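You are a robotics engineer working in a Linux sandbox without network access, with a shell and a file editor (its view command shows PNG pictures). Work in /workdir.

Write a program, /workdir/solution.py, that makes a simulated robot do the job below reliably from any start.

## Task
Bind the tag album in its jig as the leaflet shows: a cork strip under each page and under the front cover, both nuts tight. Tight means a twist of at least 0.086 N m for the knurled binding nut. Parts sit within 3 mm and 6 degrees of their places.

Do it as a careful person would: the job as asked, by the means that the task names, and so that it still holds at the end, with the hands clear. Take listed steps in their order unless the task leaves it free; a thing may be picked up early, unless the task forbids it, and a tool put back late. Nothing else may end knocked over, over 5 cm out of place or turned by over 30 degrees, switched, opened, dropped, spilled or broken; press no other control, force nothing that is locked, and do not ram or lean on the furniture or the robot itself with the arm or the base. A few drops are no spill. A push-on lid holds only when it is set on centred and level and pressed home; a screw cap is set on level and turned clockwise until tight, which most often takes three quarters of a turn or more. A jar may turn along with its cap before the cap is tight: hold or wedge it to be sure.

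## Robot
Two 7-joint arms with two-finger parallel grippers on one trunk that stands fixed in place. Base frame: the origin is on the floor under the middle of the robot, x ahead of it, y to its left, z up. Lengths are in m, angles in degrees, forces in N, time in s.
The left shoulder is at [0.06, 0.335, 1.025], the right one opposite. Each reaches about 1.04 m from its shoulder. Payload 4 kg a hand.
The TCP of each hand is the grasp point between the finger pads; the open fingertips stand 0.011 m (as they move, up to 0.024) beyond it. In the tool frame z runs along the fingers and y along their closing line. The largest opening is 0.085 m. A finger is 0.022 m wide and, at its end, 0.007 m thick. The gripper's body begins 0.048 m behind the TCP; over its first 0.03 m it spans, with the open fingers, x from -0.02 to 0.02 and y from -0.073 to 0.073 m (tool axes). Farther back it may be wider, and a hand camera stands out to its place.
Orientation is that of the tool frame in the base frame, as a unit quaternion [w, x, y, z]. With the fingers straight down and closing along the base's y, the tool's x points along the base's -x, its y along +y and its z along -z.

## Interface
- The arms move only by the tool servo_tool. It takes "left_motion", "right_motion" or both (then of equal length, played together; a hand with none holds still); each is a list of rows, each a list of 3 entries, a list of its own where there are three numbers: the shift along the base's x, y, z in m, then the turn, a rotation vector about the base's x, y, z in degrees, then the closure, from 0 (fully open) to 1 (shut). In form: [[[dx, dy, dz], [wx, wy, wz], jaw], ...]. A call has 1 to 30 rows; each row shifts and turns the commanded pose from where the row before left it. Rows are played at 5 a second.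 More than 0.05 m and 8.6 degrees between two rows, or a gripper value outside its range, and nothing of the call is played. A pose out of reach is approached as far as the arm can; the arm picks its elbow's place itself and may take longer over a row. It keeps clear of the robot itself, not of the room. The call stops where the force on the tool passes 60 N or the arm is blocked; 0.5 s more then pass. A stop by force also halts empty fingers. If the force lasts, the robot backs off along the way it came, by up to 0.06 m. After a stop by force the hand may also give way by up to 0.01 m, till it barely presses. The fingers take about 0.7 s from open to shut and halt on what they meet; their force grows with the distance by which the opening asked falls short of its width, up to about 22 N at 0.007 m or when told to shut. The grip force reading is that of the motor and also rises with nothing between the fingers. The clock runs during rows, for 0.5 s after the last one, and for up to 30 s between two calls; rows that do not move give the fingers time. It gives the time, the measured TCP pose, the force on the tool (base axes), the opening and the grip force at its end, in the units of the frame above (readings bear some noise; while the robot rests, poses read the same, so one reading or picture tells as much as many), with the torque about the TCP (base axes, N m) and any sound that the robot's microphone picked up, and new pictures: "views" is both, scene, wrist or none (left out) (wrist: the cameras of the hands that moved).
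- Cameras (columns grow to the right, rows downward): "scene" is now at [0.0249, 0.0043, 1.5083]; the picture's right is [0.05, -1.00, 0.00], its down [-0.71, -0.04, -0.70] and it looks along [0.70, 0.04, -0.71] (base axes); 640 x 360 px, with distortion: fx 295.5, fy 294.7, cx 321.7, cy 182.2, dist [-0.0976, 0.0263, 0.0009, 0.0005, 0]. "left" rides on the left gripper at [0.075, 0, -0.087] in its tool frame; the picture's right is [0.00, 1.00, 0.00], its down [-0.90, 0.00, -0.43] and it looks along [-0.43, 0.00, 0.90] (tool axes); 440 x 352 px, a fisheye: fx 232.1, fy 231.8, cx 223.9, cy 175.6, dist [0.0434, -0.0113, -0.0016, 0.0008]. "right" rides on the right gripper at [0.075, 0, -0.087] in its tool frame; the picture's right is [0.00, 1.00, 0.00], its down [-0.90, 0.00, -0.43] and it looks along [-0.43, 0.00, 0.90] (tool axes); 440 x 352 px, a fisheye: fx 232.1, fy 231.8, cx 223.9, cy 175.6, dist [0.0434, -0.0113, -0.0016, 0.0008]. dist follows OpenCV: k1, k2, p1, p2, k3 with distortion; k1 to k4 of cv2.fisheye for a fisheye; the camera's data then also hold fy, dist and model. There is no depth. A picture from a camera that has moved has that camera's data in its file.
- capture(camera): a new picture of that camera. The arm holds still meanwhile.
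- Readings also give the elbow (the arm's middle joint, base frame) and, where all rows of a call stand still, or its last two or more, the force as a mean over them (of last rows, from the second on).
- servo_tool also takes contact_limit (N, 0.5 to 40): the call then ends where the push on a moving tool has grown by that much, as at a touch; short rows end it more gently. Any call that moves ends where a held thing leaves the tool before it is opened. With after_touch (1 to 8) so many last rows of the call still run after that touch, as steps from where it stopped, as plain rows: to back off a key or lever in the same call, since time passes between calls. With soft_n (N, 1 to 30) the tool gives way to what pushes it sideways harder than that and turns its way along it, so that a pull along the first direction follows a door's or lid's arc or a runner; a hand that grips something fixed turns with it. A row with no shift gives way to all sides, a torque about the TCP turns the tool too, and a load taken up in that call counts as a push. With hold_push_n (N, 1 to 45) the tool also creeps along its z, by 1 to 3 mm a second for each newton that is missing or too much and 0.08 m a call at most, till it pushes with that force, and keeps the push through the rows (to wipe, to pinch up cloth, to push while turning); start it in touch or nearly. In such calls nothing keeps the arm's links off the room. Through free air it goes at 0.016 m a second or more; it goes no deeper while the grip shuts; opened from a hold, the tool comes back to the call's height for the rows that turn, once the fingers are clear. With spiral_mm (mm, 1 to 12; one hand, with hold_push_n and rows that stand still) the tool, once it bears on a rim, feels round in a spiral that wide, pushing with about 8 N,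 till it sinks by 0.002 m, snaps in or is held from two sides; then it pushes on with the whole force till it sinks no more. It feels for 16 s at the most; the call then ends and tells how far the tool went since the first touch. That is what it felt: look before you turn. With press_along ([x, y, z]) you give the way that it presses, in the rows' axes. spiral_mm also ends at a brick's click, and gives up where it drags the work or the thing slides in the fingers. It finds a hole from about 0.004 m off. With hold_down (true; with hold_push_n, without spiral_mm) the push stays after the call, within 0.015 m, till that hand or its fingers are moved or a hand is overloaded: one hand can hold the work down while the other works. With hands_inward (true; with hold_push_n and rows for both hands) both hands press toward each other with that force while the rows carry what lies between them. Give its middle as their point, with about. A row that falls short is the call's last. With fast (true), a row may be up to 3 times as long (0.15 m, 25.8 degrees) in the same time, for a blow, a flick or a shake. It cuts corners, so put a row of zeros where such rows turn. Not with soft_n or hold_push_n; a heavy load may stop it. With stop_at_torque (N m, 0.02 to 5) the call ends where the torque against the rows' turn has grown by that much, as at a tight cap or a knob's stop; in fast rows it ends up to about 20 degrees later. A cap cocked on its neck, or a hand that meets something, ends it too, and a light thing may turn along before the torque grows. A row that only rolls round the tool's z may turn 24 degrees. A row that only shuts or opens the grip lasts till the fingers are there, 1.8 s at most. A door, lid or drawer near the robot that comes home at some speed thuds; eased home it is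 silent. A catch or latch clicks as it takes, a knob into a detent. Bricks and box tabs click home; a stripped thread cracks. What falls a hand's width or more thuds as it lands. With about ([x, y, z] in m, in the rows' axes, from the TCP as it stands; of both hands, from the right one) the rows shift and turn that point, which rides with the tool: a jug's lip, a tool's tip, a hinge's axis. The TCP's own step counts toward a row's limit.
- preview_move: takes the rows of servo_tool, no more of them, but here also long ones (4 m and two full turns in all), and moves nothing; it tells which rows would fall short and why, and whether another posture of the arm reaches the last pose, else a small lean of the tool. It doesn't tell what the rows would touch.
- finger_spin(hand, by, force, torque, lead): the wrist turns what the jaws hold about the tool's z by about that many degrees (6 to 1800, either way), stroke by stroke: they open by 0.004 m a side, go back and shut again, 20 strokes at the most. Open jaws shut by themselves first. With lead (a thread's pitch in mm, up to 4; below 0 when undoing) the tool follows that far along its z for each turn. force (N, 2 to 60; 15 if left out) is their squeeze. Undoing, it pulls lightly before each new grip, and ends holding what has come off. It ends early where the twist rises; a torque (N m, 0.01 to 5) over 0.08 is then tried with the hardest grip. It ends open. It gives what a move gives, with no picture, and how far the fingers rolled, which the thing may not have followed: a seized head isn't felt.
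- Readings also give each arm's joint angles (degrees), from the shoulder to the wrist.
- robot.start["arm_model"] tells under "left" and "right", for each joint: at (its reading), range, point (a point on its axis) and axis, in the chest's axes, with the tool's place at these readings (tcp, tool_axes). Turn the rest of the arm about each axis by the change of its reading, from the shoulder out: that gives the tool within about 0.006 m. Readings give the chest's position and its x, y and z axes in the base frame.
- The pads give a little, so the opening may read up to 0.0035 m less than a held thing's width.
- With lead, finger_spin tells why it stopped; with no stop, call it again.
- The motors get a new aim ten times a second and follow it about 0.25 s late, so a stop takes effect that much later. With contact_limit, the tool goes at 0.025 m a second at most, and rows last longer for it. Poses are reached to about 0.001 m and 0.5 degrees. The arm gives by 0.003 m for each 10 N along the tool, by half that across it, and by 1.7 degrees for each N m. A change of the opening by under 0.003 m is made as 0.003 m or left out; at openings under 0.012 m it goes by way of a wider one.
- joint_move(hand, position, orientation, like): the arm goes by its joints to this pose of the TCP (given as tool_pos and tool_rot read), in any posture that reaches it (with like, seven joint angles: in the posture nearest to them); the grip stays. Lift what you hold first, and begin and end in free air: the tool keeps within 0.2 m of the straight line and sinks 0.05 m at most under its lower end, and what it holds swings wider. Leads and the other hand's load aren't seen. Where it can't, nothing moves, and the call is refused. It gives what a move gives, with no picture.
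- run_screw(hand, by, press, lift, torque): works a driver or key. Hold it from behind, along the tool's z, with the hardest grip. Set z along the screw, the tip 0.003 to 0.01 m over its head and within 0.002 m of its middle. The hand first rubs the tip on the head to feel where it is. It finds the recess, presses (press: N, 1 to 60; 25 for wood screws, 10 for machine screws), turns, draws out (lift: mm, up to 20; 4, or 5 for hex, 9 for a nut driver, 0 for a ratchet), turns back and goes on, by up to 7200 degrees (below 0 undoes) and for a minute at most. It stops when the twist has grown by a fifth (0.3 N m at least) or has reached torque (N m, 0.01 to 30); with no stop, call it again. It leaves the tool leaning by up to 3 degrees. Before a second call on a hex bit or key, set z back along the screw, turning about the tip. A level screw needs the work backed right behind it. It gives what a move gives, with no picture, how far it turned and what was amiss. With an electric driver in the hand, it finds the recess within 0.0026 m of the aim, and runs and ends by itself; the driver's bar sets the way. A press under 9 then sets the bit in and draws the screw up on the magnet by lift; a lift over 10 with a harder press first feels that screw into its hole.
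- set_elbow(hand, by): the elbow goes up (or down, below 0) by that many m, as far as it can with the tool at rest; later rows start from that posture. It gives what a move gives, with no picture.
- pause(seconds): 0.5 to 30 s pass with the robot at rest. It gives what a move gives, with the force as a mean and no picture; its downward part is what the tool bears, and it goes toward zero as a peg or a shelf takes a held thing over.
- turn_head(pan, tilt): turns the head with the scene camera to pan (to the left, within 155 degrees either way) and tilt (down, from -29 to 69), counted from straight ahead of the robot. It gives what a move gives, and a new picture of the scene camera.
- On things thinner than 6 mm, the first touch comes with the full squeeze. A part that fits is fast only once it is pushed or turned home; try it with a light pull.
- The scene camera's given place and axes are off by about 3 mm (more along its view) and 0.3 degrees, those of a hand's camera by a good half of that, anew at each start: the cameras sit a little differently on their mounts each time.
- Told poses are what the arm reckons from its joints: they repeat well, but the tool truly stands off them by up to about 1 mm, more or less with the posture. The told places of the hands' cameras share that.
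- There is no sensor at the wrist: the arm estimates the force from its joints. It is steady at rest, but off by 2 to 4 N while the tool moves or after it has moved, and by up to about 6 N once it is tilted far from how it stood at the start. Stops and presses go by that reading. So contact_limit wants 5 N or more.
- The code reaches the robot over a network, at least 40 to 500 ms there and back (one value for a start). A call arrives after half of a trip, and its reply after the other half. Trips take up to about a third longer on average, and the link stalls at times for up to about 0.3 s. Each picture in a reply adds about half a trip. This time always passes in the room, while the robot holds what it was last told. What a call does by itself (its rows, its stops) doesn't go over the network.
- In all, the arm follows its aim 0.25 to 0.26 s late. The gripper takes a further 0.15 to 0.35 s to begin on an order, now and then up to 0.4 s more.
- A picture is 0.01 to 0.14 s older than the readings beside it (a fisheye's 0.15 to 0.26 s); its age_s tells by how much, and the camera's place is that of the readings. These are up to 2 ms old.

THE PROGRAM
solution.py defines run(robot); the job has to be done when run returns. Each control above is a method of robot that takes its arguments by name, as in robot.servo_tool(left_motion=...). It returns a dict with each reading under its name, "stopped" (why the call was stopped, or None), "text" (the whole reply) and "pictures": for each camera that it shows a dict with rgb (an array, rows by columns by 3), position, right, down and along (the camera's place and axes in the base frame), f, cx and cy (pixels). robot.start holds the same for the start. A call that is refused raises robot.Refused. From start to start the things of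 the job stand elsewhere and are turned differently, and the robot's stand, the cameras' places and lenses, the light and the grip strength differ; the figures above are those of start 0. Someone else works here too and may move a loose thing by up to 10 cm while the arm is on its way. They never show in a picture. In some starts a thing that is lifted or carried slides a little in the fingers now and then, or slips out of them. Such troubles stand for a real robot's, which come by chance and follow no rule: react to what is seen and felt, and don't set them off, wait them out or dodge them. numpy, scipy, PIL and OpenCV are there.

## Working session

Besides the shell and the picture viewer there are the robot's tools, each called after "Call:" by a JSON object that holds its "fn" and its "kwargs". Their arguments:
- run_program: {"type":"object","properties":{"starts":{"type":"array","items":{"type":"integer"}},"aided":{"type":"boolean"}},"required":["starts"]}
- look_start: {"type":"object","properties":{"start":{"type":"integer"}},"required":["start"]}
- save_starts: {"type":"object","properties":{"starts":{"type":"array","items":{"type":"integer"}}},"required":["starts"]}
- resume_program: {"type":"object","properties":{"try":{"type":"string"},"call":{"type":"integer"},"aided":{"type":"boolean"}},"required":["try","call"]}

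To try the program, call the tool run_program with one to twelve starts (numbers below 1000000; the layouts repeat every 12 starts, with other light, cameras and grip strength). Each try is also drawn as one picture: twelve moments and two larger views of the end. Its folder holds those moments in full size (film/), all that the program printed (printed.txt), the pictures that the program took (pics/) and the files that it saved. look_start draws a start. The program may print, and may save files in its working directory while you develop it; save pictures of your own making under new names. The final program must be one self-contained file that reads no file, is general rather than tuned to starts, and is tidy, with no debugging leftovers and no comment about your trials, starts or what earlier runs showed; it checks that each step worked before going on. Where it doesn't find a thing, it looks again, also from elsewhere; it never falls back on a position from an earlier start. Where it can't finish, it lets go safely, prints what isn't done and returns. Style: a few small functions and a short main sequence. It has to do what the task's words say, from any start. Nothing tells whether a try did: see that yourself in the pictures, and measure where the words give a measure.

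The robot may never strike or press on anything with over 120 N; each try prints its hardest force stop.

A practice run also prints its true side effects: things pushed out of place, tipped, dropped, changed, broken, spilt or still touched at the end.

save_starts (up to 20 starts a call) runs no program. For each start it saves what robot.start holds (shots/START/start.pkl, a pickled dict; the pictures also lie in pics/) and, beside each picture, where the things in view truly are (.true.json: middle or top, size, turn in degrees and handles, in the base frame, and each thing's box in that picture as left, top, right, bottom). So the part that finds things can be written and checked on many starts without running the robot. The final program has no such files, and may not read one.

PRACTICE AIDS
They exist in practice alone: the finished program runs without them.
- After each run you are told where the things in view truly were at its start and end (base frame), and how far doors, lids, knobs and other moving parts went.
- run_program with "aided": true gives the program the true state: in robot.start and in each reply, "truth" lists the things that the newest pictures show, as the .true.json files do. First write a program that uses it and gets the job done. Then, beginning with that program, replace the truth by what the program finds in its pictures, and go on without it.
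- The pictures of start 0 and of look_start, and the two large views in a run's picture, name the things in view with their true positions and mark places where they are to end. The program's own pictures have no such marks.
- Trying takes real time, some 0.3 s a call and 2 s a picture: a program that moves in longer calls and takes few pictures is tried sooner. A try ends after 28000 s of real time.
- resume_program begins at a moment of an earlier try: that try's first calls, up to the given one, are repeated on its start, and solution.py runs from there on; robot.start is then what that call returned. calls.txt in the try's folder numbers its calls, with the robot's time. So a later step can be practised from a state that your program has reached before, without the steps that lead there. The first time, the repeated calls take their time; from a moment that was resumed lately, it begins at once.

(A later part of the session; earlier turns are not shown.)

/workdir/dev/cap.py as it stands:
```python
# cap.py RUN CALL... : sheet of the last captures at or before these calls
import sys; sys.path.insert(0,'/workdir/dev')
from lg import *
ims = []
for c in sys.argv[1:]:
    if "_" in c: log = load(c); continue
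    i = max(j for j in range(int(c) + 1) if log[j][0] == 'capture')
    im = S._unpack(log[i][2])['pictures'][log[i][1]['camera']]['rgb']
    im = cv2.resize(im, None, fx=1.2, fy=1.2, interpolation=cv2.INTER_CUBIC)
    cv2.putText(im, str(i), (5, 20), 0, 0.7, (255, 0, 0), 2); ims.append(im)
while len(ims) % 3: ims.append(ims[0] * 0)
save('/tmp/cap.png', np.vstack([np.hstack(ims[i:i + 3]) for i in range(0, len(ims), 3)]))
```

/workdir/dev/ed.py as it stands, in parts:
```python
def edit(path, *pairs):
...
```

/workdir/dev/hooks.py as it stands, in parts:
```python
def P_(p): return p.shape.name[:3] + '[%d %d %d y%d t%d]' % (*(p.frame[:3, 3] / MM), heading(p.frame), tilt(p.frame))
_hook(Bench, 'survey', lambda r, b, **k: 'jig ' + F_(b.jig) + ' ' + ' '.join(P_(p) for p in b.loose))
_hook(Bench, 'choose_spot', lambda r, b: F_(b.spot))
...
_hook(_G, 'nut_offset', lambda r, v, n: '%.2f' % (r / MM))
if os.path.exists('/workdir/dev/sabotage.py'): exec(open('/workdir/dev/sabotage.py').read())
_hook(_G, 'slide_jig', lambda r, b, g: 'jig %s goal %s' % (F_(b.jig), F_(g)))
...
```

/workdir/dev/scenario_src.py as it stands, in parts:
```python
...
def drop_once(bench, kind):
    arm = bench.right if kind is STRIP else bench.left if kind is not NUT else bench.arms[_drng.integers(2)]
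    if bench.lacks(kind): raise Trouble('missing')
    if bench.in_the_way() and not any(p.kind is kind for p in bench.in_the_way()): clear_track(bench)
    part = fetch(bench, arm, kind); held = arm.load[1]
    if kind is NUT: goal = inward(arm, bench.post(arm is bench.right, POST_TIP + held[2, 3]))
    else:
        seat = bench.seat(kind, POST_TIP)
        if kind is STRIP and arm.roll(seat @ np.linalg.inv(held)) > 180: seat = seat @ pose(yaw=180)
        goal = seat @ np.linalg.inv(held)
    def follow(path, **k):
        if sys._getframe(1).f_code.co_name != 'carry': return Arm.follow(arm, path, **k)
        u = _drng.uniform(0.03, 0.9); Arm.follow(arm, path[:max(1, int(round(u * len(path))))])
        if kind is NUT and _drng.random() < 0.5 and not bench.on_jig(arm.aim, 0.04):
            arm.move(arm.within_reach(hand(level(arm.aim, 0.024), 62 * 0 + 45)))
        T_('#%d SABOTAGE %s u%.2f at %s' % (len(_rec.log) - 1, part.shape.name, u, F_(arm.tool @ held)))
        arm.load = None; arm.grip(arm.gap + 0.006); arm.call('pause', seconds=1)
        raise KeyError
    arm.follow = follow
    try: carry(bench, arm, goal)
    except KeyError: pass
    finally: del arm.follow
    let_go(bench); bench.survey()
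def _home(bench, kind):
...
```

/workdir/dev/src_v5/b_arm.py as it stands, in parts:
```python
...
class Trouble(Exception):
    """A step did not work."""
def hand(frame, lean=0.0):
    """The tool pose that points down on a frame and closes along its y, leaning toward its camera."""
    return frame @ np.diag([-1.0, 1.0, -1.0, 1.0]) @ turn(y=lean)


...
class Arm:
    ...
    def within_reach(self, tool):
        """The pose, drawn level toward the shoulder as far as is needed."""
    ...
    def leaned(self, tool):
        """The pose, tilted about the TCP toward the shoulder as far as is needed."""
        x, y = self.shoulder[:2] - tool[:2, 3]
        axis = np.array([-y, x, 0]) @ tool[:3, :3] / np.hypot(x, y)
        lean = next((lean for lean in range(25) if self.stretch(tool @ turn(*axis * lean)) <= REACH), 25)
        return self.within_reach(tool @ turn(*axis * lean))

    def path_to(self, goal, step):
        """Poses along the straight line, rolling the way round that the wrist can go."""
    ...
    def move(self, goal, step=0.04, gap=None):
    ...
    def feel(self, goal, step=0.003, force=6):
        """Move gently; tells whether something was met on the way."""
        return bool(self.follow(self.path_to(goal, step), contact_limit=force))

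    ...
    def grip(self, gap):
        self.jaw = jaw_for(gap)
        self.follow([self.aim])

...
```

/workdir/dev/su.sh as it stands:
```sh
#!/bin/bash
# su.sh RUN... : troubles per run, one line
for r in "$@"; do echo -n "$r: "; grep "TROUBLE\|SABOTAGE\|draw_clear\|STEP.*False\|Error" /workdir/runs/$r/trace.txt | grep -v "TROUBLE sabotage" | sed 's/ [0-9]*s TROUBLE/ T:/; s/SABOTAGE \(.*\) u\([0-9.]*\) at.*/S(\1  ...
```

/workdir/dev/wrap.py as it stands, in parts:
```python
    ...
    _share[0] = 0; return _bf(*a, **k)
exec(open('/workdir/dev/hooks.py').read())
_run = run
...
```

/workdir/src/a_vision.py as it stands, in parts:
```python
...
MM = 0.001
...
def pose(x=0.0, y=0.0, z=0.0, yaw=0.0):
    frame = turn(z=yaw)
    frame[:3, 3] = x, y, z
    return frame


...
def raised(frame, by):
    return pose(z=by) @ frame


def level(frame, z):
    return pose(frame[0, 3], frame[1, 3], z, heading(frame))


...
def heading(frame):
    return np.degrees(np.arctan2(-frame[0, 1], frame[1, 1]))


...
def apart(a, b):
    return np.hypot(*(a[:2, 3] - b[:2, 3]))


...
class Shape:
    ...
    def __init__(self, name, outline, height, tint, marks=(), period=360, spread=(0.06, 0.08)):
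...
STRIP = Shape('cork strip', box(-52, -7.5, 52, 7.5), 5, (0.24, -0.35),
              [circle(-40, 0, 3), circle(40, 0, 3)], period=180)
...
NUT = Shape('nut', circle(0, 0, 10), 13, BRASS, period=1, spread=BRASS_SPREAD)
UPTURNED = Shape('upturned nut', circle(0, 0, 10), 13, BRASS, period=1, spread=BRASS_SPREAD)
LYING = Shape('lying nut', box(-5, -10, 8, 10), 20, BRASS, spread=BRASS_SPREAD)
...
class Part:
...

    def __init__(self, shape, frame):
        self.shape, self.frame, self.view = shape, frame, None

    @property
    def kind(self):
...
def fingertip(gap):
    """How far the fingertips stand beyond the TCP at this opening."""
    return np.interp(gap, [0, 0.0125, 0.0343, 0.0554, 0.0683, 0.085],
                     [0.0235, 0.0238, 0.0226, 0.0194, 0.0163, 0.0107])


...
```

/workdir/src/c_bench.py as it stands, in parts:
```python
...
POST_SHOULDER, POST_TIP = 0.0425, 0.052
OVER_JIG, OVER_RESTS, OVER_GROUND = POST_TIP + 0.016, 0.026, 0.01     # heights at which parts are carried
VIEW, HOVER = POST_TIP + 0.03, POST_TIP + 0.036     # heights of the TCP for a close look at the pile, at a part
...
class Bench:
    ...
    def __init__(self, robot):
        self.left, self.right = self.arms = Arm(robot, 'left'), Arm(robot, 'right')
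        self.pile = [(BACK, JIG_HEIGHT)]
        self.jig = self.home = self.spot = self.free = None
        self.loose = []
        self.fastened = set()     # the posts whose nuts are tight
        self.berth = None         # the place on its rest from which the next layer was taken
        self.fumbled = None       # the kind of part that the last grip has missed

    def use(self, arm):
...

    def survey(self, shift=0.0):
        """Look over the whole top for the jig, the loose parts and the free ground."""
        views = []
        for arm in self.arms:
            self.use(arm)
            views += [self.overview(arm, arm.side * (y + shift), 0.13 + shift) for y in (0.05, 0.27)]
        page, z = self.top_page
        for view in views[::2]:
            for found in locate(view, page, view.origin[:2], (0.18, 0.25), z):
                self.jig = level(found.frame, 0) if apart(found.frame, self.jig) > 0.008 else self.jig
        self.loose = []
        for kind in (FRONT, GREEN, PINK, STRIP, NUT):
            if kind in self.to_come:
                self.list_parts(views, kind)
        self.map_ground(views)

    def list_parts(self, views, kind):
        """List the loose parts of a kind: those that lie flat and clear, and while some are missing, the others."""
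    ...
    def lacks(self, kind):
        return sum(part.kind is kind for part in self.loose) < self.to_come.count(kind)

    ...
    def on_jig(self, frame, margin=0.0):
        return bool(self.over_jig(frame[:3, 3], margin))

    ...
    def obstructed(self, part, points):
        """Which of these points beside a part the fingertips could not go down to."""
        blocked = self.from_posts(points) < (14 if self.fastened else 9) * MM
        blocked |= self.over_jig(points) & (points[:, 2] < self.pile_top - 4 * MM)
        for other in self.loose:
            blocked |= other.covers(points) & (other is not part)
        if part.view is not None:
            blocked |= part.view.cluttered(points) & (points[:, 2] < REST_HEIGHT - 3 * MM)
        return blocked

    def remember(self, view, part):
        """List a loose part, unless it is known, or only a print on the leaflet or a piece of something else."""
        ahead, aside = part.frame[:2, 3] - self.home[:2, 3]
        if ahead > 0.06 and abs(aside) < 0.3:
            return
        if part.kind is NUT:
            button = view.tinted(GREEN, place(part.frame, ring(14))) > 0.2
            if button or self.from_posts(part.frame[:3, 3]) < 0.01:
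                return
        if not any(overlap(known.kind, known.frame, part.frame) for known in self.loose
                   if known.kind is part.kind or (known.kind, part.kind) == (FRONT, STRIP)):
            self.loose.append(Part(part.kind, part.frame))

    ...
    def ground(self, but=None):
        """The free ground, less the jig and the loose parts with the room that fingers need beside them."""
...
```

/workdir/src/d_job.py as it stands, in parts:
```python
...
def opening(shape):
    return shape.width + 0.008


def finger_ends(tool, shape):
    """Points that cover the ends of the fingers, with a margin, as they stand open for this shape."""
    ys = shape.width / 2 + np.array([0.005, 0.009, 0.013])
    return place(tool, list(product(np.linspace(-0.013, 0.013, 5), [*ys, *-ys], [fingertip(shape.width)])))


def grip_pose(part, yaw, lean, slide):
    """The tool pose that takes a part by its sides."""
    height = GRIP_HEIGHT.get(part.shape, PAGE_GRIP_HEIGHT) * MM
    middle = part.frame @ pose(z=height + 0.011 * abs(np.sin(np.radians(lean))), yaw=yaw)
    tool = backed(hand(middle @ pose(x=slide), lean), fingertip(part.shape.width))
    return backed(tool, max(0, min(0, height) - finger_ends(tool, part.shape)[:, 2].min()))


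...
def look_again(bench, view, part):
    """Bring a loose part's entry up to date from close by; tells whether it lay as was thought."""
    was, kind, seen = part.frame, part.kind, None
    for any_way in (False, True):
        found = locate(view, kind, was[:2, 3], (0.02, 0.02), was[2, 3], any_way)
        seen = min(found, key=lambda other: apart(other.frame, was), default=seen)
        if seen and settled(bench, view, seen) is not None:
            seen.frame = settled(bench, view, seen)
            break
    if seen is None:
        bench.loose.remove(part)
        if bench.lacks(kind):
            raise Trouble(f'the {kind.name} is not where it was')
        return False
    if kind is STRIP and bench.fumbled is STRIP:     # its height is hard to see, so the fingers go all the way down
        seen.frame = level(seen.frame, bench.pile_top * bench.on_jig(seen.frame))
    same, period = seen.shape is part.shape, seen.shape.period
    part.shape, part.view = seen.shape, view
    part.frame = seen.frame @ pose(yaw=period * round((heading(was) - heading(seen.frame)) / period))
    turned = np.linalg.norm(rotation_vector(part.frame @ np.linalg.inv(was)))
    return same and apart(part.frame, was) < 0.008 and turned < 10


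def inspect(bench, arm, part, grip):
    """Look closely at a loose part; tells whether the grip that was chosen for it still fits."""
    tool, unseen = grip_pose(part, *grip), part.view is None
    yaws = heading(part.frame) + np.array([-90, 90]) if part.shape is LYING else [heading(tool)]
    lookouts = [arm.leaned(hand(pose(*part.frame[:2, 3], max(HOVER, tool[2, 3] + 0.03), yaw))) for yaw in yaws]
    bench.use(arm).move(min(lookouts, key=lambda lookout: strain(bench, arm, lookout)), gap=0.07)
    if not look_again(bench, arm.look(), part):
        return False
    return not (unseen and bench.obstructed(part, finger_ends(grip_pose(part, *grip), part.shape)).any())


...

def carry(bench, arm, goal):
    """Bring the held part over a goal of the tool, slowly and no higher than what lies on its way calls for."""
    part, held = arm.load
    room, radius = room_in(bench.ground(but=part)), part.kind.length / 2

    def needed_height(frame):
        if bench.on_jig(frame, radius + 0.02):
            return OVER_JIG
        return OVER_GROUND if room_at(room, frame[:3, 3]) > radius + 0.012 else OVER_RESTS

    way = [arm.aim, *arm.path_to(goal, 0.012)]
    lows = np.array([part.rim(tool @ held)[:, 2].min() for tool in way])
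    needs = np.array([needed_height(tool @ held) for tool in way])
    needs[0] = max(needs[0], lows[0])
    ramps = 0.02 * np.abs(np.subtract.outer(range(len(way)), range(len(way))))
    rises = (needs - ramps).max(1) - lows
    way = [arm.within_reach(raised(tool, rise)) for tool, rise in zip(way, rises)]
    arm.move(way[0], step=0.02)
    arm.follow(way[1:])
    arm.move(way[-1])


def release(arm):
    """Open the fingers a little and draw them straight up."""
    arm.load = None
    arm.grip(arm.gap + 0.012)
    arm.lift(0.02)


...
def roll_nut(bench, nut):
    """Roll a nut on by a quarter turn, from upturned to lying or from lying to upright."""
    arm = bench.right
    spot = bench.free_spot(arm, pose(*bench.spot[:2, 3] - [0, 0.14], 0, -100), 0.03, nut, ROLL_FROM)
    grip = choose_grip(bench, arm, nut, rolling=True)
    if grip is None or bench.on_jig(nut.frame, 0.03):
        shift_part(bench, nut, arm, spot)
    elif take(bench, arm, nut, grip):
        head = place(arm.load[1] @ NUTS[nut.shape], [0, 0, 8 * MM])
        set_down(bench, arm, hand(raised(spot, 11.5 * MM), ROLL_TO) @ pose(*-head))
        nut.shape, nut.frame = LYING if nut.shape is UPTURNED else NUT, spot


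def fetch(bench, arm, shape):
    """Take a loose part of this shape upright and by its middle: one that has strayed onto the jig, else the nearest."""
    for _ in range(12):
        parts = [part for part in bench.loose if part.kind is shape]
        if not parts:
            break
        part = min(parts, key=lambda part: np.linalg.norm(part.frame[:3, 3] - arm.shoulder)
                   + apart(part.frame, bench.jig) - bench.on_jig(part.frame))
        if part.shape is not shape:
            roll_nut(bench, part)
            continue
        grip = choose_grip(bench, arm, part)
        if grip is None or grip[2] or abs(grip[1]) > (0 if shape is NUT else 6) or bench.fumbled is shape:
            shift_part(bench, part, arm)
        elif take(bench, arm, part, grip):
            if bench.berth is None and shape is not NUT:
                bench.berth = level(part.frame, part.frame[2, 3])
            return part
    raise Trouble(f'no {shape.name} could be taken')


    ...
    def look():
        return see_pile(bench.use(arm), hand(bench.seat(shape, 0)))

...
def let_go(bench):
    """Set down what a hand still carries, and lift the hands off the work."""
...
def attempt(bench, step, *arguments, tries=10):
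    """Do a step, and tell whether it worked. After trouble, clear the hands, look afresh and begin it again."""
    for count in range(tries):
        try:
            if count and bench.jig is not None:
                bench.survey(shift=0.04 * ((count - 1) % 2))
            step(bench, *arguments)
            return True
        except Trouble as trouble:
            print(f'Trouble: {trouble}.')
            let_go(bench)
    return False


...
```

```bash
cd /workdir; dev/su.sh 021_start3 021_start7; cat > dev/f.sh <<'E'
#!/bin/bash
awk -v a=$2 -v b=$3 '{n=$1; gsub(/#/,"",n); if (n+0>=a && n+0<=b) print}' /workdir/runs/$1/trace.txt | grep -v "let_go\|on_posts\|threaded\|slide_jig\|feel.*False\|take False\|STEP.*True\|${4:-xxxx}" | sed 's/; the commanded pose.*//; s/ y0.00 t0.00//; s/ [0-9]*s / /; s/cork strip/st/' | cut -c1-${5:-135}
E
chmod +x dev/f.sh; dev/f.sh 021_start3 150 700 survey
```

```text
021_start3: #129 S(st 0.48) #177 S(st 0.50) #206 DRAW #206 T: the fingers did not get round the st #272 S(st 0.29) #340 S(st 0.48) #367 DRAW #367 T: the fingers did not get round the st #436 S(st 0.61) #469 DRAW #469 T: the fingers did not get round the st #502 DRAW #502 T: the fingers did not get round the st #522 T: the st is not where it was #539 T: the st is not where it was #556 T: the st is not where it was #556 1041s attempt STEP _home ['st'] False #573 DRAW #573 T: the fingers did not get round the st #607 DRAW #607 T: the fingers did not get round the st #674 S(green 0.09) #721 S(green 0.32) #768 S(green 0.26) #815 S(green 0.45) #863 S(nut 0.85) #926 T: no nut could be taken #988 T: no nut could be taken #1050 T: no nut could be taken #1077 S(nut 0.83) #1152 T: no nut could be taken #1200 S(nut 0.29) #1215 T: missing #1229 T: missing #1243 T: missing #1257 T: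 missing #1271 T: missing #1271 2349s attempt STEP drop_once ['nut'] False 
021_start7: #110 S(st 0.31) #171 S(st 0.22) #238 S(st 0.52) #299 S(st 0.66) #323 DRAW #323 T: the fingers did not get round the st #385 S(st 0.24) #450 S(st 0.33) #494 S(st 0.05) #542 S(green 0.45) #569 DRAW #569 T: the fingers did not get round the green #594 DRAW #594 T: the fingers did not get round the green #617 DRAW #617 T: the fingers did not get round the green #642 DRAW #642 T: the fingers did not get round the green #665 DRAW #665 T: the fingers did not get round the green #668 1111s attempt STEP _home ['green'] False #679 S(nut 0.20) #706 S(nut 0.64) #732 S(nut 0.45) #760 S(nut 0.21) #787 S(nut 0.89) #888 S(nut 0.69) #914 S(nut 0.49) 
#152 look_again True st [729.9 -175.2 10.0 y8.16 t0.00] true 729 -174 10 y8 t0 q1.00
#152 inspect True right [180.   0.   0.] blocked 0
#158 take True right [180.   0.   0.] gap 0.0148
#165 set_down [723.3 -130.6 34.1 y-172.15 t0.00]
#169 look_again True st [723.4 -131.6 10.0 y7.63 t0.00] true 722 -130 10 y8 t0 q1.00
#169 inspect True right [180.   0.   0.] blocked 0
#175 take True right [180.   0.   0.] gap 0.0148
#177 SABOTAGE st u0.50 at [701.6 -69.4 68.5 y52.36 t0.00]
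#196 look_again True st [716.1 -79.2 15.8 y64.27 t4.65] true 716 -78 10 y64 t166 q0.96
#196 inspect True right [ 1.8e+02  0.0e+00 -2.0e-02] blocked 0
   #200 servo_tool: stopped in row 1 (right hand): the held thing left the tool
#205 feel right True off [0.24 0.05 -16.14 | 0.12 0.21 0.06] F [-0.6, 0.3, 1.1]
#206 draw_clear tool [730.1 -86.0 35.5 y-115.42 t0.11] F [-1.6, 2.7, 0.1]
#206 TROUBLE the fingers did not get round the st
#226 look_again True st [711.5 -83.4 0.0 y51.41 t0.00] true 711 -82 0 y52 t174 q0.46
#226 inspect False right [ 1.8e+02  3.0e+00 -2.0e-02] blocked 7
#230 look_again True st [711.0 -84.0 0.0 y51.63 t0.00] true 711 -82 0 y52 t174 q0.65
#230 inspect True right [ 1.8e+02  2.4e+01 -2.0e-02] blocked 3
#236 take True right [ 1.8e+02  2.4e+01 -2.0e-02] gap 0.0156
#243 set_down [733.5 -129.2 39.2 y-172.15 t24.00]
#247 look_again True st [724.4 -130.8 10.0 y7.37 t0.00] true 724 -129 10 y7 t178 q0.49
#247 inspect True right [180.   0.   0.] blocked 0
#253 take True right [180.   0.   0.] gap 0.0148
#260 set_down [723.3 -130.6 34.2 y-172.15 t0.00]
#264 look_again True st [723.3 -131.7 10.0 y7.57 t0.00] true 723 -130 10 y8 t178 q0.30
#264 inspect True right [180.   0.   0.] blocked 0
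#270 take True right [180.   0.   0.] gap 0.0152
#272 SABOTAGE st u0.29 at [712.5 -101.4 68.2 y30.02 t0.16]
#291 look_again False st [728.2 -71.0 50.9 y39.79 t31.78] true 739 -91 0 y58 t176 q0.66
#291 inspect False right [180.  36.   0.] blocked 0
#294 look_again True st [708.1 -102.1 0.0 y26.32 t0.00] true 711 -99 0 y26 t148 q0.58
#294 inspect False right [ 1.8e+02  0.0e+00 -1.0e-02] blocked 16
#298 look_again True st [708.9 -101.9 0.0 y26.74 t0.00] true 711 -99 0 y26 t148 q0.63
#298 inspect True right [1.8e+02 0.0e+00 4.0e-02] blocked 0
#304 take True right [1.8e+02 0.0e+00 4.0e-02] gap 0.0148
#311 set_down [683.7 -136.1 34.2 y-172.15 t0.00]
#315 look_again True st [726.4 -133.4 10.0 y4.08 t0.00] true 726 -132 10 y4 t178 q0.30
#315 inspect True right [180.   0.   0.] blocked 0
#321 take True right [180.   0.   0.] gap 0.0152
#328 set_down [723.3 -130.6 34.6 y-172.15 t0.00]
#332 look_again True st [724.4 -131.2 10.0 y7.85 t0.00] true 723 -130 10 y8 t178 q0.39
#332 inspect True right [180.   0.   0.] blocked 0
#338 take True right [180.   0.   0.] gap 0.0148
#340 SABOTAGE st u0.48 at [705.5 -79.8 67.4 y45.03 t0.26]
#359 look_again False st [738.3 -92.0 8.1 y55.16 t15.36] true 739 -91 0 y57 t176 q0.86
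#359 inspect False right [180.   0.   0.] blocked 0
#362 look_again True st [739.0 -92.1 8.4 y57.21 t9.61] true 739 -91 0 y57 t176 q0.62
#362 inspect True right [1.8e+02 1.5e+01 1.0e-02] blocked 0
#367 draw_clear tool [732.5 -100.9 36.6 y-122.75 t5.41] F [0.4, -1.1, 2.3]
#367 TROUBLE the fingers did not get round the st
#387 look_again False st [738.5 -91.4 0.0 y-123.93 t0.00] true 739 -91 0 y57 t176 q0.89
#387 inspect False right [0. 0. 0.] blocked 3
#390 look_again True st [738.6 -93.3 0.0 y57.22 t0.00] true 739 -91 0 y57 t176 q0.25
#390 inspect False right [1.8e+02 0.0e+00 1.0e-02] blocked 8
#394 look_again True st [738.9 -92.2 0.0 y-122.88 t0.00] true 739 -91 0 y57 t176 q0.59
#394 inspect True right [ 0.    3.   -0.01] blocked 0
#400 take True right [ 0.    3.   -0.01] gap 0.0148
#407 set_down [732.0 -129.4 34.8 y-172.15 t3.00]
#411 look_again True st [724.8 -131.5 10.0 y-172.42 t0.00] true 724 -130 10 y8 t180 q1.00
#411 inspect True right [0. 0. 0.] blocked 0
#417 take True right [0. 0. 0.] gap 0.0152
#424 set_down [723.3 -130.6 34.4 y7.85 t0.00]
#428 look_again True st [724.1 -131.2 10.0 y7.85 t0.00] true 724 -130 10 y-172 t180 q1.00
#428 inspect True right [180.   0.   0.] blocked 0
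#434 take True right [180.   0.   0.] gap 0.0148
#436 SABOTAGE st u0.61 at [697.5 -59.3 67.5 y60.00 t0.34]
#455 look_again False st [700.2 -79.7 -1.1 y72.24 t1.79] true 708 -82 0 y54 t90 q0.57
#455 inspect False right [1.8e+02 0.0e+00 4.0e-02] blocked 13
#459 look_again True st [700.5 -79.1 -5.6 y72.18 t1.90] true 708 -82 0 y54 t90 q0.52
#459 inspect True right [1.8e+02 0.0e+00 3.0e-02] blocked 7
#462 feel right True off [0.72 0.96 -8.24 | 0.03 -0.07 -0.16] F [-2.4, -0.2, 2.5]
#468 feel right True off [0.05 0.43 -11.79 | -0.02 -0.16 -0.00] F [-4.0, -0.7, 4.5]
#469 draw_clear tool [705.0 -91.4 40.0 y-107.66 t0.36] F [-3.5, 3.4, 5.8]
#469 TROUBLE the fingers did not get round the st
#489 look_again False st [724.5 -50.5 0.0 y-110.73 t0.00] true 728 -69 0 y-115 t6 q0.72
#489 inspect False right [0. 0. 0.] blocked 10
#492 look_again True st [727.1 -52.6 0.0 y-112.60 t0.00] true 728 -69 0 y-115 t6 q0.71
#492 inspect True right [ 0.   12.   -0.04] blocked 4
#501 feel right True off [0.33 1.11 -11.45 | 0.08 0.20 0.05] F [-0.1, -0.7, -0.5]
#502 draw_clear tool [718.7 -43.5 37.9 y-112.99 t3.34] F [3.4, -3.9, 5.0]
#502 TROUBLE the fingers did not get round the st
#522 TROUBLE the st is not where it was
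#539 TROUBLE the st is not where it was
#556 TROUBLE the st is not where it was
#556 attempt STEP _home ['st'] False
#559 look_again True st [730.6 -70.6 0.0 y68.00 t0.00] true 731 -70 0 y-112 t6 q0.59
#559 inspect False right [180.   3.   0.] blocked 12
#563 look_again True st [728.8 -75.4 0.0 y67.92 t0.00] true 731 -70 0 y-112 t6 q0.71
#563 inspect True right [ 1.8e+02  9.0e+00 -4.0e-02] blocked 6
#566 feel right True off [2.08 0.41 -13.35 | 0.10 -0.09 -0.16] F [-0.3, -1.1, 1.8]
#572 feel right True off [0.01 -0.56 -7.96 | 0.11 0.00 0.01] F [-1.1, 0.0, 1.1]
#573 draw_clear tool [744.6 -77.2 28.0 y-111.93 t1.06] F [-3.1, 1.5, 1.8]
#573 TROUBLE the fingers did not get round the st
#593 look_again True st [727.0 -72.4 0.0 y62.71 t0.00] true 727 -71 0 y-117 t6 q0.50
#593 inspect False right [1.8e+02 0.0e+00 4.0e-02] blocked 15
#597 look_again True st [726.7 -73.1 0.0 y62.63 t0.00] true 727 -71 0 y-117 t6 q0.46
#597 inspect True right [ 1.8e+02  9.0e+00 -4.0e-02] blocked 12
#600 feel right True off [1.72 0.09 -13.51 | 0.17 -0.03 0.20] F [-1.1, 1.3, 1.7]
#606 feel right True off [0.65 -0.56 -10.38 | -0.29 -0.01 -0.05] F [-1.7, -0.1, 1.1]
#607 draw_clear tool [740.6 -77.3 34.1 y-117.43 t1.20] F [-3.3, 1.8, 5.3]
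#607 TROUBLE the fingers did not get round the st
#627 look_again True st [742.8 -78.7 0.0 y63.90 t0.00] true 743 -77 0 y-116 t7 q0.56
#627 inspect False right [1.8e+02 3.0e+00 1.0e-02] blocked 12
#631 look_again True st [742.6 -78.5 0.0 y63.70 t0.00] true 743 -77 0 y-116 t7 q0.49
#631 inspect True right [ 1.8e+02  1.2e+01 -4.0e-02] blocked 6
#637 take True right [ 1.8e+02  1.2e+01 -4.0e-02] gap 0.0148
#642 feel right True off [1.53 0.43 -4.07 | -0.05 0.01 0.03] F [-0.6, 0.0, 1.6]
#644 set_down [715.4 -262.5 29.6 y-116.10 t12.00]
#648 look_again True st [718.0 -83.2 0.0 y58.71 t0.00] true 718 -82 0 y59 t0 q1.00
#648 inspect True right [ 1.8e+02  0.0e+00 -2.0e-02] blocked 0
#654 take True right [ 1.8e+02  0.0e+00 -2.0e-02] gap 0.0152
#661 set_down [755.7 -307.1 25.2 y58.99 t0.00]
#666 look_again True green page [750.0 336.3 10.0 y168.64 t0.00] true 750 336 10 y169 t0 q0.99
#666 inspect True left [0. 0. 0.] blocked 0
#672 take True left [0. 0. 0.] gap 0.0560
#674 SABOTAGE green page u0.09 at [741.5 302.5 27.0 y178.51 t0.47]
#696 look_again True green page [741.4 301.8 12.2 y178.22 t3.05] true 742 302 10 y178 t3 q0.97
#696 inspect True left [0. 0. 0.] blocked 0
```

```bash
cd /workdir && dev/f.sh 021_start3 129 152 | cut -c1-200; grep survey runs/021_start3/trace.txt | head -3; dev/f.sh 021_start3 863 940 survey;  dev/f.sh 021_start3 1050 1215 'survey\|inspect'| uniq -f1 | head -60;  dev/f.sh 021_start7 542 645 survey
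```

```text
#129 SABOTAGE st u0.48 at [704.0 -79.5 68.5 y45.03 t0.16]
#145 survey jig [662.4 -8.3 0.0 y-90.15 t0.00] fro[734 253 9 y168 t0] gre[750 336 9 y168 t0] pin[718 170 8 y168 t0] cor[729 -176 7 y7 t
#148 look_again False st [710.7 -83.5 -2.8 y56.27 t0.85] true 708 -82 0 y51 t90 q0.44
#148 inspect False right [ 1.8e+02  0.0e+00 -3.0e-02] blocked 0
#152 look_again True st [729.9 -175.2 10.0 y8.16 t0.00] true 729 -174 10 y8 t0 q1.00
#152 inspect True right [180.   0.   0.] blocked 0
#19 35s survey jig [775.5 11.6 0.0 y-91.26 t0.00] fro[735 254 9 y168 t0] gre[751 337 8 y168 t0] pin[719 171 8 y168 t0] cor[724 -128 7 y7 t0] cor[735 -219 7 y8 t0] cor[729 -174 7 y7 t0] nut[665 -34 0 y0 t0] nut[701 38 0 y0 t0]
#145 270s survey jig [662.4 -8.3 0.0 y-90.15 t0.00] fro[734 253 9 y168 t0] gre[750 336 9 y168 t0] pin[718 170 8 y168 t0] cor[729 -176 7 y7 t0] cor[734 -220 7 y8 t0] cor[724 202 66 y-10 t1] cor[710 -83 -2 y56 t0] nut[660 112 0 y0 t0] nut[659 -248 0 y-36 t0]
#193 352s survey jig [662.4 -8.3 0.0 y-90.15 t0.00] fro[734 252 9 y168 t0] gre[751 336 9 y168 t1] pin[718 170 8 y168 t0] cor[717 -81 6 y63 t0] cor[735 -220 7 y8 t0] cor[723 202 65 y167 t2] nut[660 112 0 y0 t0] nut[659 -248 0 y-48 t0]
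#863 SABOTAGE nut u0.85 at [678.0 -91.6 68.3 y30.46 t0.11]
#882 look_again False lying nut [677.0 -95.5 0.0 y-96.00 t0.00] true 676 -94 -4 y-19 t46 q0.98
#882 inspect False right [1.8e+02 0.0e+00 6.0e-03] blocked 13
#886 look_again False nut [676.2 -96.1 0.0 y-96.00 t0.00] true 676 -94 -4 y-19 t46 q0.98
#886 inspect False right [0.    0.    0.006] blocked 3
#886 roll_nut nut[676 -96 0 y-96 t0]
#890 look_again False lying nut [676.7 -95.3 0.0 y-96.00 t0.00] true 676 -94 -4 y-19 t46 q0.98
#890 inspect False right [0.    0.    0.006] blocked 3
#894 look_again False nut [676.3 -96.3 0.0 y-96.00 t0.00] true 676 -94 -4 y-19 t46 q0.98
#894 inspect False right [0.    0.    0.006] blocked 3
#894 roll_nut nut[676 -96 0 y-96 t0]
#898 look_again False lying nut [676.8 -95.5 0.0 y-96.00 t0.00] true 676 -94 -4 y-19 t46 q0.98
#898 inspect False right [0.    0.    0.006] blocked 3
#902 look_again False nut [676.4 -96.1 0.0 y-96.00 t0.00] true 676 -94 -4 y-19 t46 q0.98
#902 inspect False right [0.    0.    0.006] blocked 3
#902 roll_nut nut[676 -96 0 y-96 t0]
#906 look_again False lying nut [676.9 -95.2 0.0 y-96.00 t0.00] true 676 -94 -4 y-19 t46 q0.98
#906 inspect False right [0.    0.    0.006] blocked 3
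#910 look_again False nut [676.2 -96.2 0.0 y-96.00 t0.00] true 676 -94 -4 y-19 t46 q0.98
#910 inspect False right [0.    0.    0.006] blocked 3
#910 roll_nut nut[676 -96 0 y-96 t0]
#914 look_again False lying nut [676.7 -95.4 0.0 y-96.00 t0.00] true 676 -94 -4 y-19 t46 q0.98
#914 inspect False right [0.    0.    0.006] blocked 3
#918 look_again False nut [676.3 -96.0 0.0 y-96.00 t0.00] true 676 -94 -4 y-19 t46 q0.98
#918 inspect False right [0.    0.    0.006] blocked 3
#918 roll_nut nut[676 -96 0 y-96 t0]
#922 look_again False lying nut [676.8 -95.5 0.0 y-96.00 t0.00] true 676 -94 -4 y-19 t46 q0.98
#922 inspect False right [0.    0.    0.006] blocked 3
#926 look_again False nut [676.4 -96.1 0.0 y-96.00 t0.00] true 676 -94 -4 y-19 t46 q0.98
#926 inspect False right [0.    0.    0.006] blocked 3
#926 roll_nut nut[676 -96 0 y-96 t0]
#926 TROUBLE no nut could be taken
#1050 look_again False nut [676.4 -95.6 0.0 y-90.00 t0.00] true 676 -94 -4 y-19 t46 q0.99
#1050 roll_nut nut[676 -95 0 y-90 t0]
#1050 TROUBLE no nut could be taken
#1069 look_again True nut [659.7 112.2 0.0 y-0.00 t0.00] true 660 112 0 y-108 t0 q1.00
#1075 take True left [165   0   0] gap 0.0200
#1077 SABOTAGE nut u0.83 at [677.5 39.7 67.9 y-60.05 t0.11]
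#1095 look_again True nut [678.3 37.1 20.0 y-0.00 t0.00] true 678 39 20 y-172 t0 q1.00
#1101 take True right [270   3   0] gap 0.0196
#1108 set_down [666.9 -136.6 28.3 y-150.00 t3.00]
#1112 look_again False lying nut [676.7 -95.5 0.0 y-96.00 t0.00] true 676 -94 -4 y-19 t46 q1.00
#1116 look_again False nut [676.3 -96.1 0.0 y-96.00 t0.00] true 676 -94 -4 y-19 t46 q1.00
#1116 roll_nut nut[676 -96 0 y-96 t0]
#1120 look_again False lying nut [677.2 -95.3 0.0 y-96.00 t0.00] true 676 -94 -4 y-19 t46 q1.00
#1124 look_again False nut [676.5 -95.9 0.0 y-96.00 t0.00] true 676 -94 -4 y-19 t46 q1.00
#1124 roll_nut nut[676 -95 0 y-96 t0]
#1128 look_again False lying nut [677.0 -95.4 0.0 y-96.00 t0.00] true 676 -94 -4 y-19 t46 q1.00
#1132 look_again False nut [675.9 -96.0 0.0 y-96.00 t0.00] true 676 -94 -4 y-19 t46 q1.00
#1132 roll_nut nut[675 -96 0 y-96 t0]
#1136 look_again False lying nut [676.8 -95.2 0.0 y-96.00 t0.00] true 676 -94 -4 y-19 t46 q1.00
#1140 look_again False nut [676.4 -96.2 0.0 y-96.00 t0.00] true 676 -94 -4 y-19 t46 q1.00
#1140 roll_nut nut[676 -96 0 y-96 t0]
#1144 look_again False lying nut [676.9 -95.7 0.0 y-96.00 t0.00] true 676 -94 -4 y-19 t46 q1.00
#1148 look_again False nut [676.1 -96.3 0.0 y-96.00 t0.00] true 676 -94 -4 y-19 t46 q1.00
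#1148 roll_nut nut[676 -96 0 y-96 t0]
#1152 look_again False lying nut [677.0 -95.1 0.0 y-90.00 t0.00] true 676 -94 -4 y-19 t46 q1.00
#1152 TROUBLE no nut could be taken
#1171 look_again True nut [676.1 -94.8 0.0 y84.00 t0.00] true 676 -94 -4 y-19 t46 q0.97
#1175 look_again True nut [676.2 -94.6 0.0 y84.00 t0.00] true 676 -94 -4 y-19 t46 q0.97
#1181 take True left [ 1.5e+01  9.0e+00 -1.0e-02] gap 0.0212
#1188 set_down [666.2 117.2 27.9 y159.00 t9.00]
#1192 look_again True nut [662.5 117.0 0.0 y144.00 t0.00] true 662 117 -4 y43 t46 q0.97
#1198 take True left [15  0  0] gap 0.0208
#1200 SABOTAGE nut u0.29 at [668.5 84.9 68.5 y120.69 t0.11]
   #1202 pause: heard: thud
#1215 TROUBLE missing
#542 SABOTAGE green page u0.45 at [681.4 160.2 48.6 y-144.83 t0.26]
#564 look_again True green page [681.6 160.9 15.7 y-145.22 t2.82] true 682 161 13 y-145 t3 q0.99
#564 inspect True left [0. 0. 0.] blocked 0
#569 draw_clear tool [683.9 160.4 38.6 y-145.33 t2.65] F [2.5, 0.8, 7.8]
#569 TROUBLE the fingers did not get round the green page
#589 look_again True green page [682.0 160.3 15.7 y-145.06 t2.83] true 682 160 13 y-145 t3 q1.00
#589 inspect True left [0. 0. 0.] blocked 0
#594 draw_clear tool [684.0 159.2 38.6 y-145.10 t2.64] F [1.8, -0.3, 6.9]
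#594 TROUBLE the fingers did not get round the green page
#612 look_again True green page [680.2 161.9 15.5 y-144.74 t2.80] true 681 162 13 y-145 t3 q0.99
#612 inspect True left [0. 0. 0.] blocked 0
#617 draw_clear tool [682.6 160.2 38.4 y-144.95 t2.30] F [1.6, -0.7, 6.3]
#617 TROUBLE the fingers did not get round the green page
#637 look_again True green page [679.7 163.1 15.8 y-144.39 t2.87] true 680 163 13 y-144 t3 q0.99
#637 inspect True left [0. 0. 0.] blocked 0
#642 draw_clear tool [681.9 162.0 38.8 y-144.49 t2.76] F [0.1, -0.1, 7.3]
#642 TROUBLE the fingers did not get round the green page
```

```bash
cd /workdir && python3 dev/cap.py 021_start3 145 455 885 021_start7 562 587 660
```

```text
(no output)
```

View /tmp/cap.png

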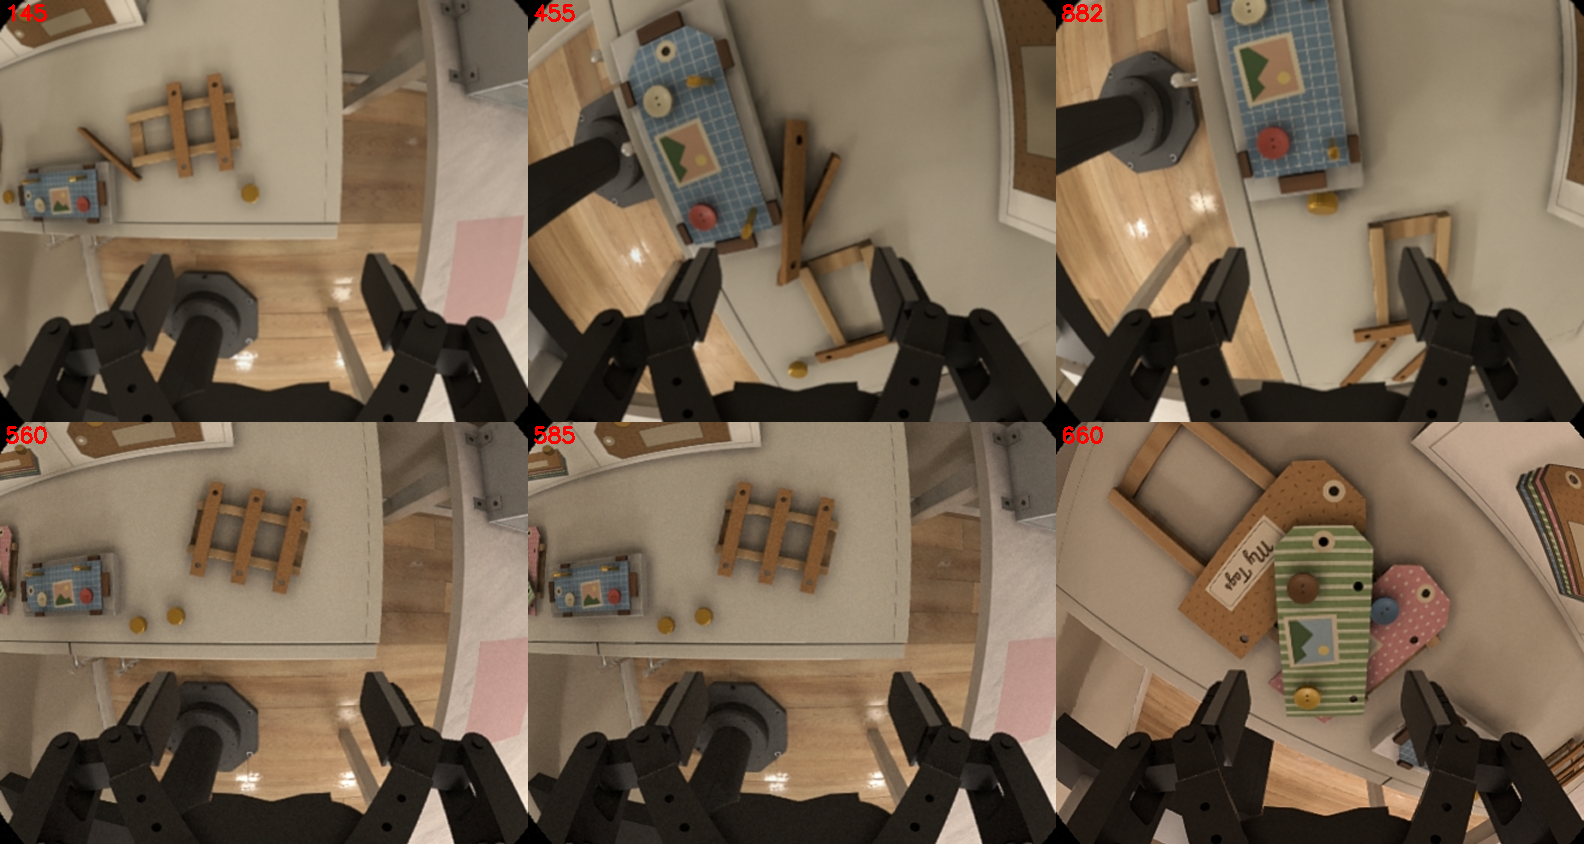

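```bash
cd /workdir && cat > /tmp/e.py <<'E'
import sys; sys.path.insert(0, '/workdir/dev')
from ed import edit
edit('src/a_vision.py',
 ('''    def __init__(self, shape, frame):
        self.shape, self.frame, self.view = shape, frame, None
''', '''    def __init__(self, shape, frame):
        self.shape, self.frame, self.view = shape, frame, None
        self.tumbled = False     # whether it may have fallen to where it lies
'''))
edit('src/c_bench.py',
 ('''        self.fumbled = None       # the kind of part that the last grip has missed
''', '''        self.misses = []          # where the fingertips came down in vain since the last good grip
'''),
 ('''    def survey(self, shift=0.0):
        """Look over the whole top for the jig, the loose parts and the free ground."""
        views = []
''', '''    def survey(self, retry=0):
        """Look over the whole top for the jig, the loose parts and the free ground; by turns from two distances."""
        views, shift = [], 0.04 * (max(0, retry - 1) % 2)
'''),
 ('''                self.list_parts(views, kind)
''', '''                self.list_parts(views, kind)
        for part in self.loose:
            part.tumbled = retry > 0
'''),
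 ('''        if ahead > 0.06 and abs(aside) < 0.3:
''', '''        if (ahead > 0.06 and abs(aside) < 0.3) or part.frame[2, 3] > POST_TIP + 0.008:
'''),
 ('''        if part.view is not None:
            blocked''', '''        for miss in self.misses:
            blocked |= np.linalg.norm(points[:, :2] - miss[:2], axis=1) < 6.5 * MM
        if part.view is not None:
            blocked'''))
edit('src/d_job.py',
 ('if kind is STRIP and bench.fumbled is STRIP:', 'if kind is STRIP and bench.misses:'),
 (('    if not look_again(bench, arm.look(), part):', 'def carry('), '''    steady = look_again(bench, arm.look(), part)
    if part.tumbled and part.shape in (NUT, LYING) and part in bench.loose:     # it may lean on its collar
        part.tumbled = False
        draw_clear(bench, arm, part)
        return False
    return steady and not (unseen and bench.obstructed(part, finger_ends(grip_pose(part, *grip), part.shape)).any())


def draw_clear(bench, arm, part):
    """Press a part flat with the shut fingertips, and draw it away from what lies beside it."""
    axes = level(part.frame, 0)[:3, :3]
    normals, rim = part.shape.edges[part.shape.rim, 3:] @ axes.T, part.rim() - [0, 0, 2 * MM]
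    away = -sum(normals[bench.obstructed(part, rim + reach * normals)].sum(0) for reach in (0.006, 0.012))
    if part.shape is STRIP:     # a sideways draw topples it if it stands on its edge
        away += np.copysign(6, away @ axes[:, 1]) * axes[:, 1]
    away *= 0 if np.linalg.norm(away) < 5 or bench.on_jig(part.frame) else 1 / np.linalg.norm(away)
    if away.any() or part.kind is NUT:
        x, y, z = part.frame[:3, 3] + away * (part.shape.width - STRIP.width) / 2 * (part.kind is not NUT)
        arm.move(arm.leaned(hand(pose(x, y, z + 0.028 + fingertip(0), heading(arm.aim)))), gap=0)
        if arm.feel(raised(arm.aim, -0.03 - z)):
            arm.follow(arm.path_to(pose(*away * 0.016) @ arm.aim, 0.003), hold_push_n=6)
            arm.aim = arm.tool
            part.frame = pose(*away * 0.016) @ part.frame


def take(bench, arm, part, grip):
    """Grip and lift a loose part, if a close look bears out the grip; tells whether it did."""
    if not inspect(bench, arm, part, grip):
        return False
    shape, tool = part.shape, grip_pose(part, *grip)
    arm.move(arm.within_reach(raised(tool, max(0.03, HOVER - tool[2, 3]))), gap=opening(shape))
    if not arm.feel(pose(*part.frame[:3, 2] * 0.018) @ tool, step=0.005, force=8):
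        arm.feel(tool, step=0.004, force=8)
    arm.grip(shape.width - 0.003)
    arm.grip(shape.narrowest - 0.008)
    if not shape.narrowest - 3.5 * MM < arm.gap < shape.width + 3.5 * MM:
        release(arm)
        draw_clear(bench, arm, part)
        bench.misses += list(finger_ends(tool, shape).reshape(5, 2, 3, 3).mean(axis=(0, 2)))
        raise Trouble(f'the fingers did not get round the {shape.name}')
    arm.load = part, np.linalg.inv(tool) @ raised(part.frame, tool[2, 3] - arm.tool[2, 3])
    part.view, bench.misses = None, []
    arm.move(raised(tool, OVER_GROUND), step=0.01)
    return True


'''),
 ('''nut.shape, nut.frame = LYING if nut.shape is UPTURNED else NUT, spot''', '''nut.shape, nut.frame, nut.tumbled = LYING if nut.shape is UPTURNED else NUT, spot, True'''),
 ('''        part = min(parts, key=lambda part: np.linalg.norm(part.frame[:3, 3] - arm.shoulder)
                   + apart(part.frame, bench.jig) - bench.on_jig(part.frame))
''', '''        side = pose(y=0.05 * arm.side) @ bench.jig
        part = min(parts, key=lambda part: apart(part.frame, side) - bench.on_jig(part.frame))
'''),
 (' or bench.fumbled is shape:', ' or bench.misses:'),
 ('bench.survey(shift=0.04 * ((count - 1) % 2))', 'bench.survey(retry=count)'),
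 ('for _ in range(12):\n        parts = [part for part in bench.loose if part.kind is shape]', 'for _ in range(20):\n        parts = [part for part in bench.loose if part.kind is shape]'))
edit('dev/hooks.py', ("lambda r, b, **k: 'jig '", "lambda r, b, *a, **k: 'jig '"))
edit('dev/scenario_src.py', ('let_go(bench); bench.survey()', 'let_go(bench); bench.survey(retry=1)'),
  ('''    part = fetch(bench, arm, kind)
    spot''', '''    if bench.lacks(kind): raise Trouble('missing')
    part = fetch(bench, arm, kind)
    spot'''))
E
python3 /tmp/e.py && dev/build.sh "" && sed -n '/^def finger_ends/,/^def grip_pose/p;/^def inspect/,/^def draw_clear/p' src/d_job.py
```

```text
def finger_ends(tool, shape):
    """Points that cover the ends of the fingers, with a margin, as they stand open for this shape."""
    ys = shape.width / 2 + np.array([0.005, 0.009, 0.013])
    return place(tool, list(product(np.linspace(-0.013, 0.013, 5), [*ys, *-ys], [fingertip(shape.width)])))


def grip_pose(part, yaw, lean, slide):
def inspect(bench, arm, part, grip):
    """Look closely at a loose part; tells whether the grip that was chosen for it still fits."""
    tool, unseen = grip_pose(part, *grip), part.view is None
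    yaws = heading(part.frame) + np.array([-90, 90]) if part.shape is LYING else [heading(tool)]
    lookouts = [arm.leaned(hand(pose(*part.frame[:2, 3], max(HOVER, tool[2, 3] + 0.03), yaw))) for yaw in yaws]
    bench.use(arm).move(min(lookouts, key=lambda lookout: strain(bench, arm, lookout)), gap=0.07)
    steady = look_again(bench, arm.look(), part)
    if part.tumbled and part.shape in (NUT, LYING) and part in bench.loose:     # it may lean on its collar
        part.tumbled = False
        draw_clear(bench, arm, part)
        return False
    return steady and not (unseen and bench.obstructed(part, finger_ends(grip_pose(part, *grip), part.shape)).any())


def draw_clear(bench, arm, part):
```

```bash
cd /workdir && cat > /tmp/e.py <<'E'
import sys; sys.path.insert(0, '/workdir/dev')
from ed import edit
edit('src/d_job.py',
 ('''            part.frame = pose(*away * 0.016) @ part.frame
''', '''            part.frame, part.view = pose(*away * 0.016) @ part.frame, None
'''),
 (('def fetch(', '        if part.shape is not shape:'), '''def fetch(bench, arm, shape):
    """Take a loose part of this shape upright and by its middle, first one that has strayed onto the jig."""
    def rank(part):
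        remote = -arm.side * part.frame[1, 3] if shape is NUT else apart(part.frame, bench.jig)
        return not bench.on_jig(part.frame), remote

    for _ in range(20):
        part = min((part for part in bench.loose if part.kind is shape), key=rank, default=None)
        if part is None:
            break
'''))
E
python3 /tmp/e.py && (echo "SEED=1; PLAN=[(STRIP,6),(GREEN,4),(NUT,7)]"; cat dev/scenario_src.py) > dev/scenario.py; dev/build.sh ""
```

```text
(no output)
```

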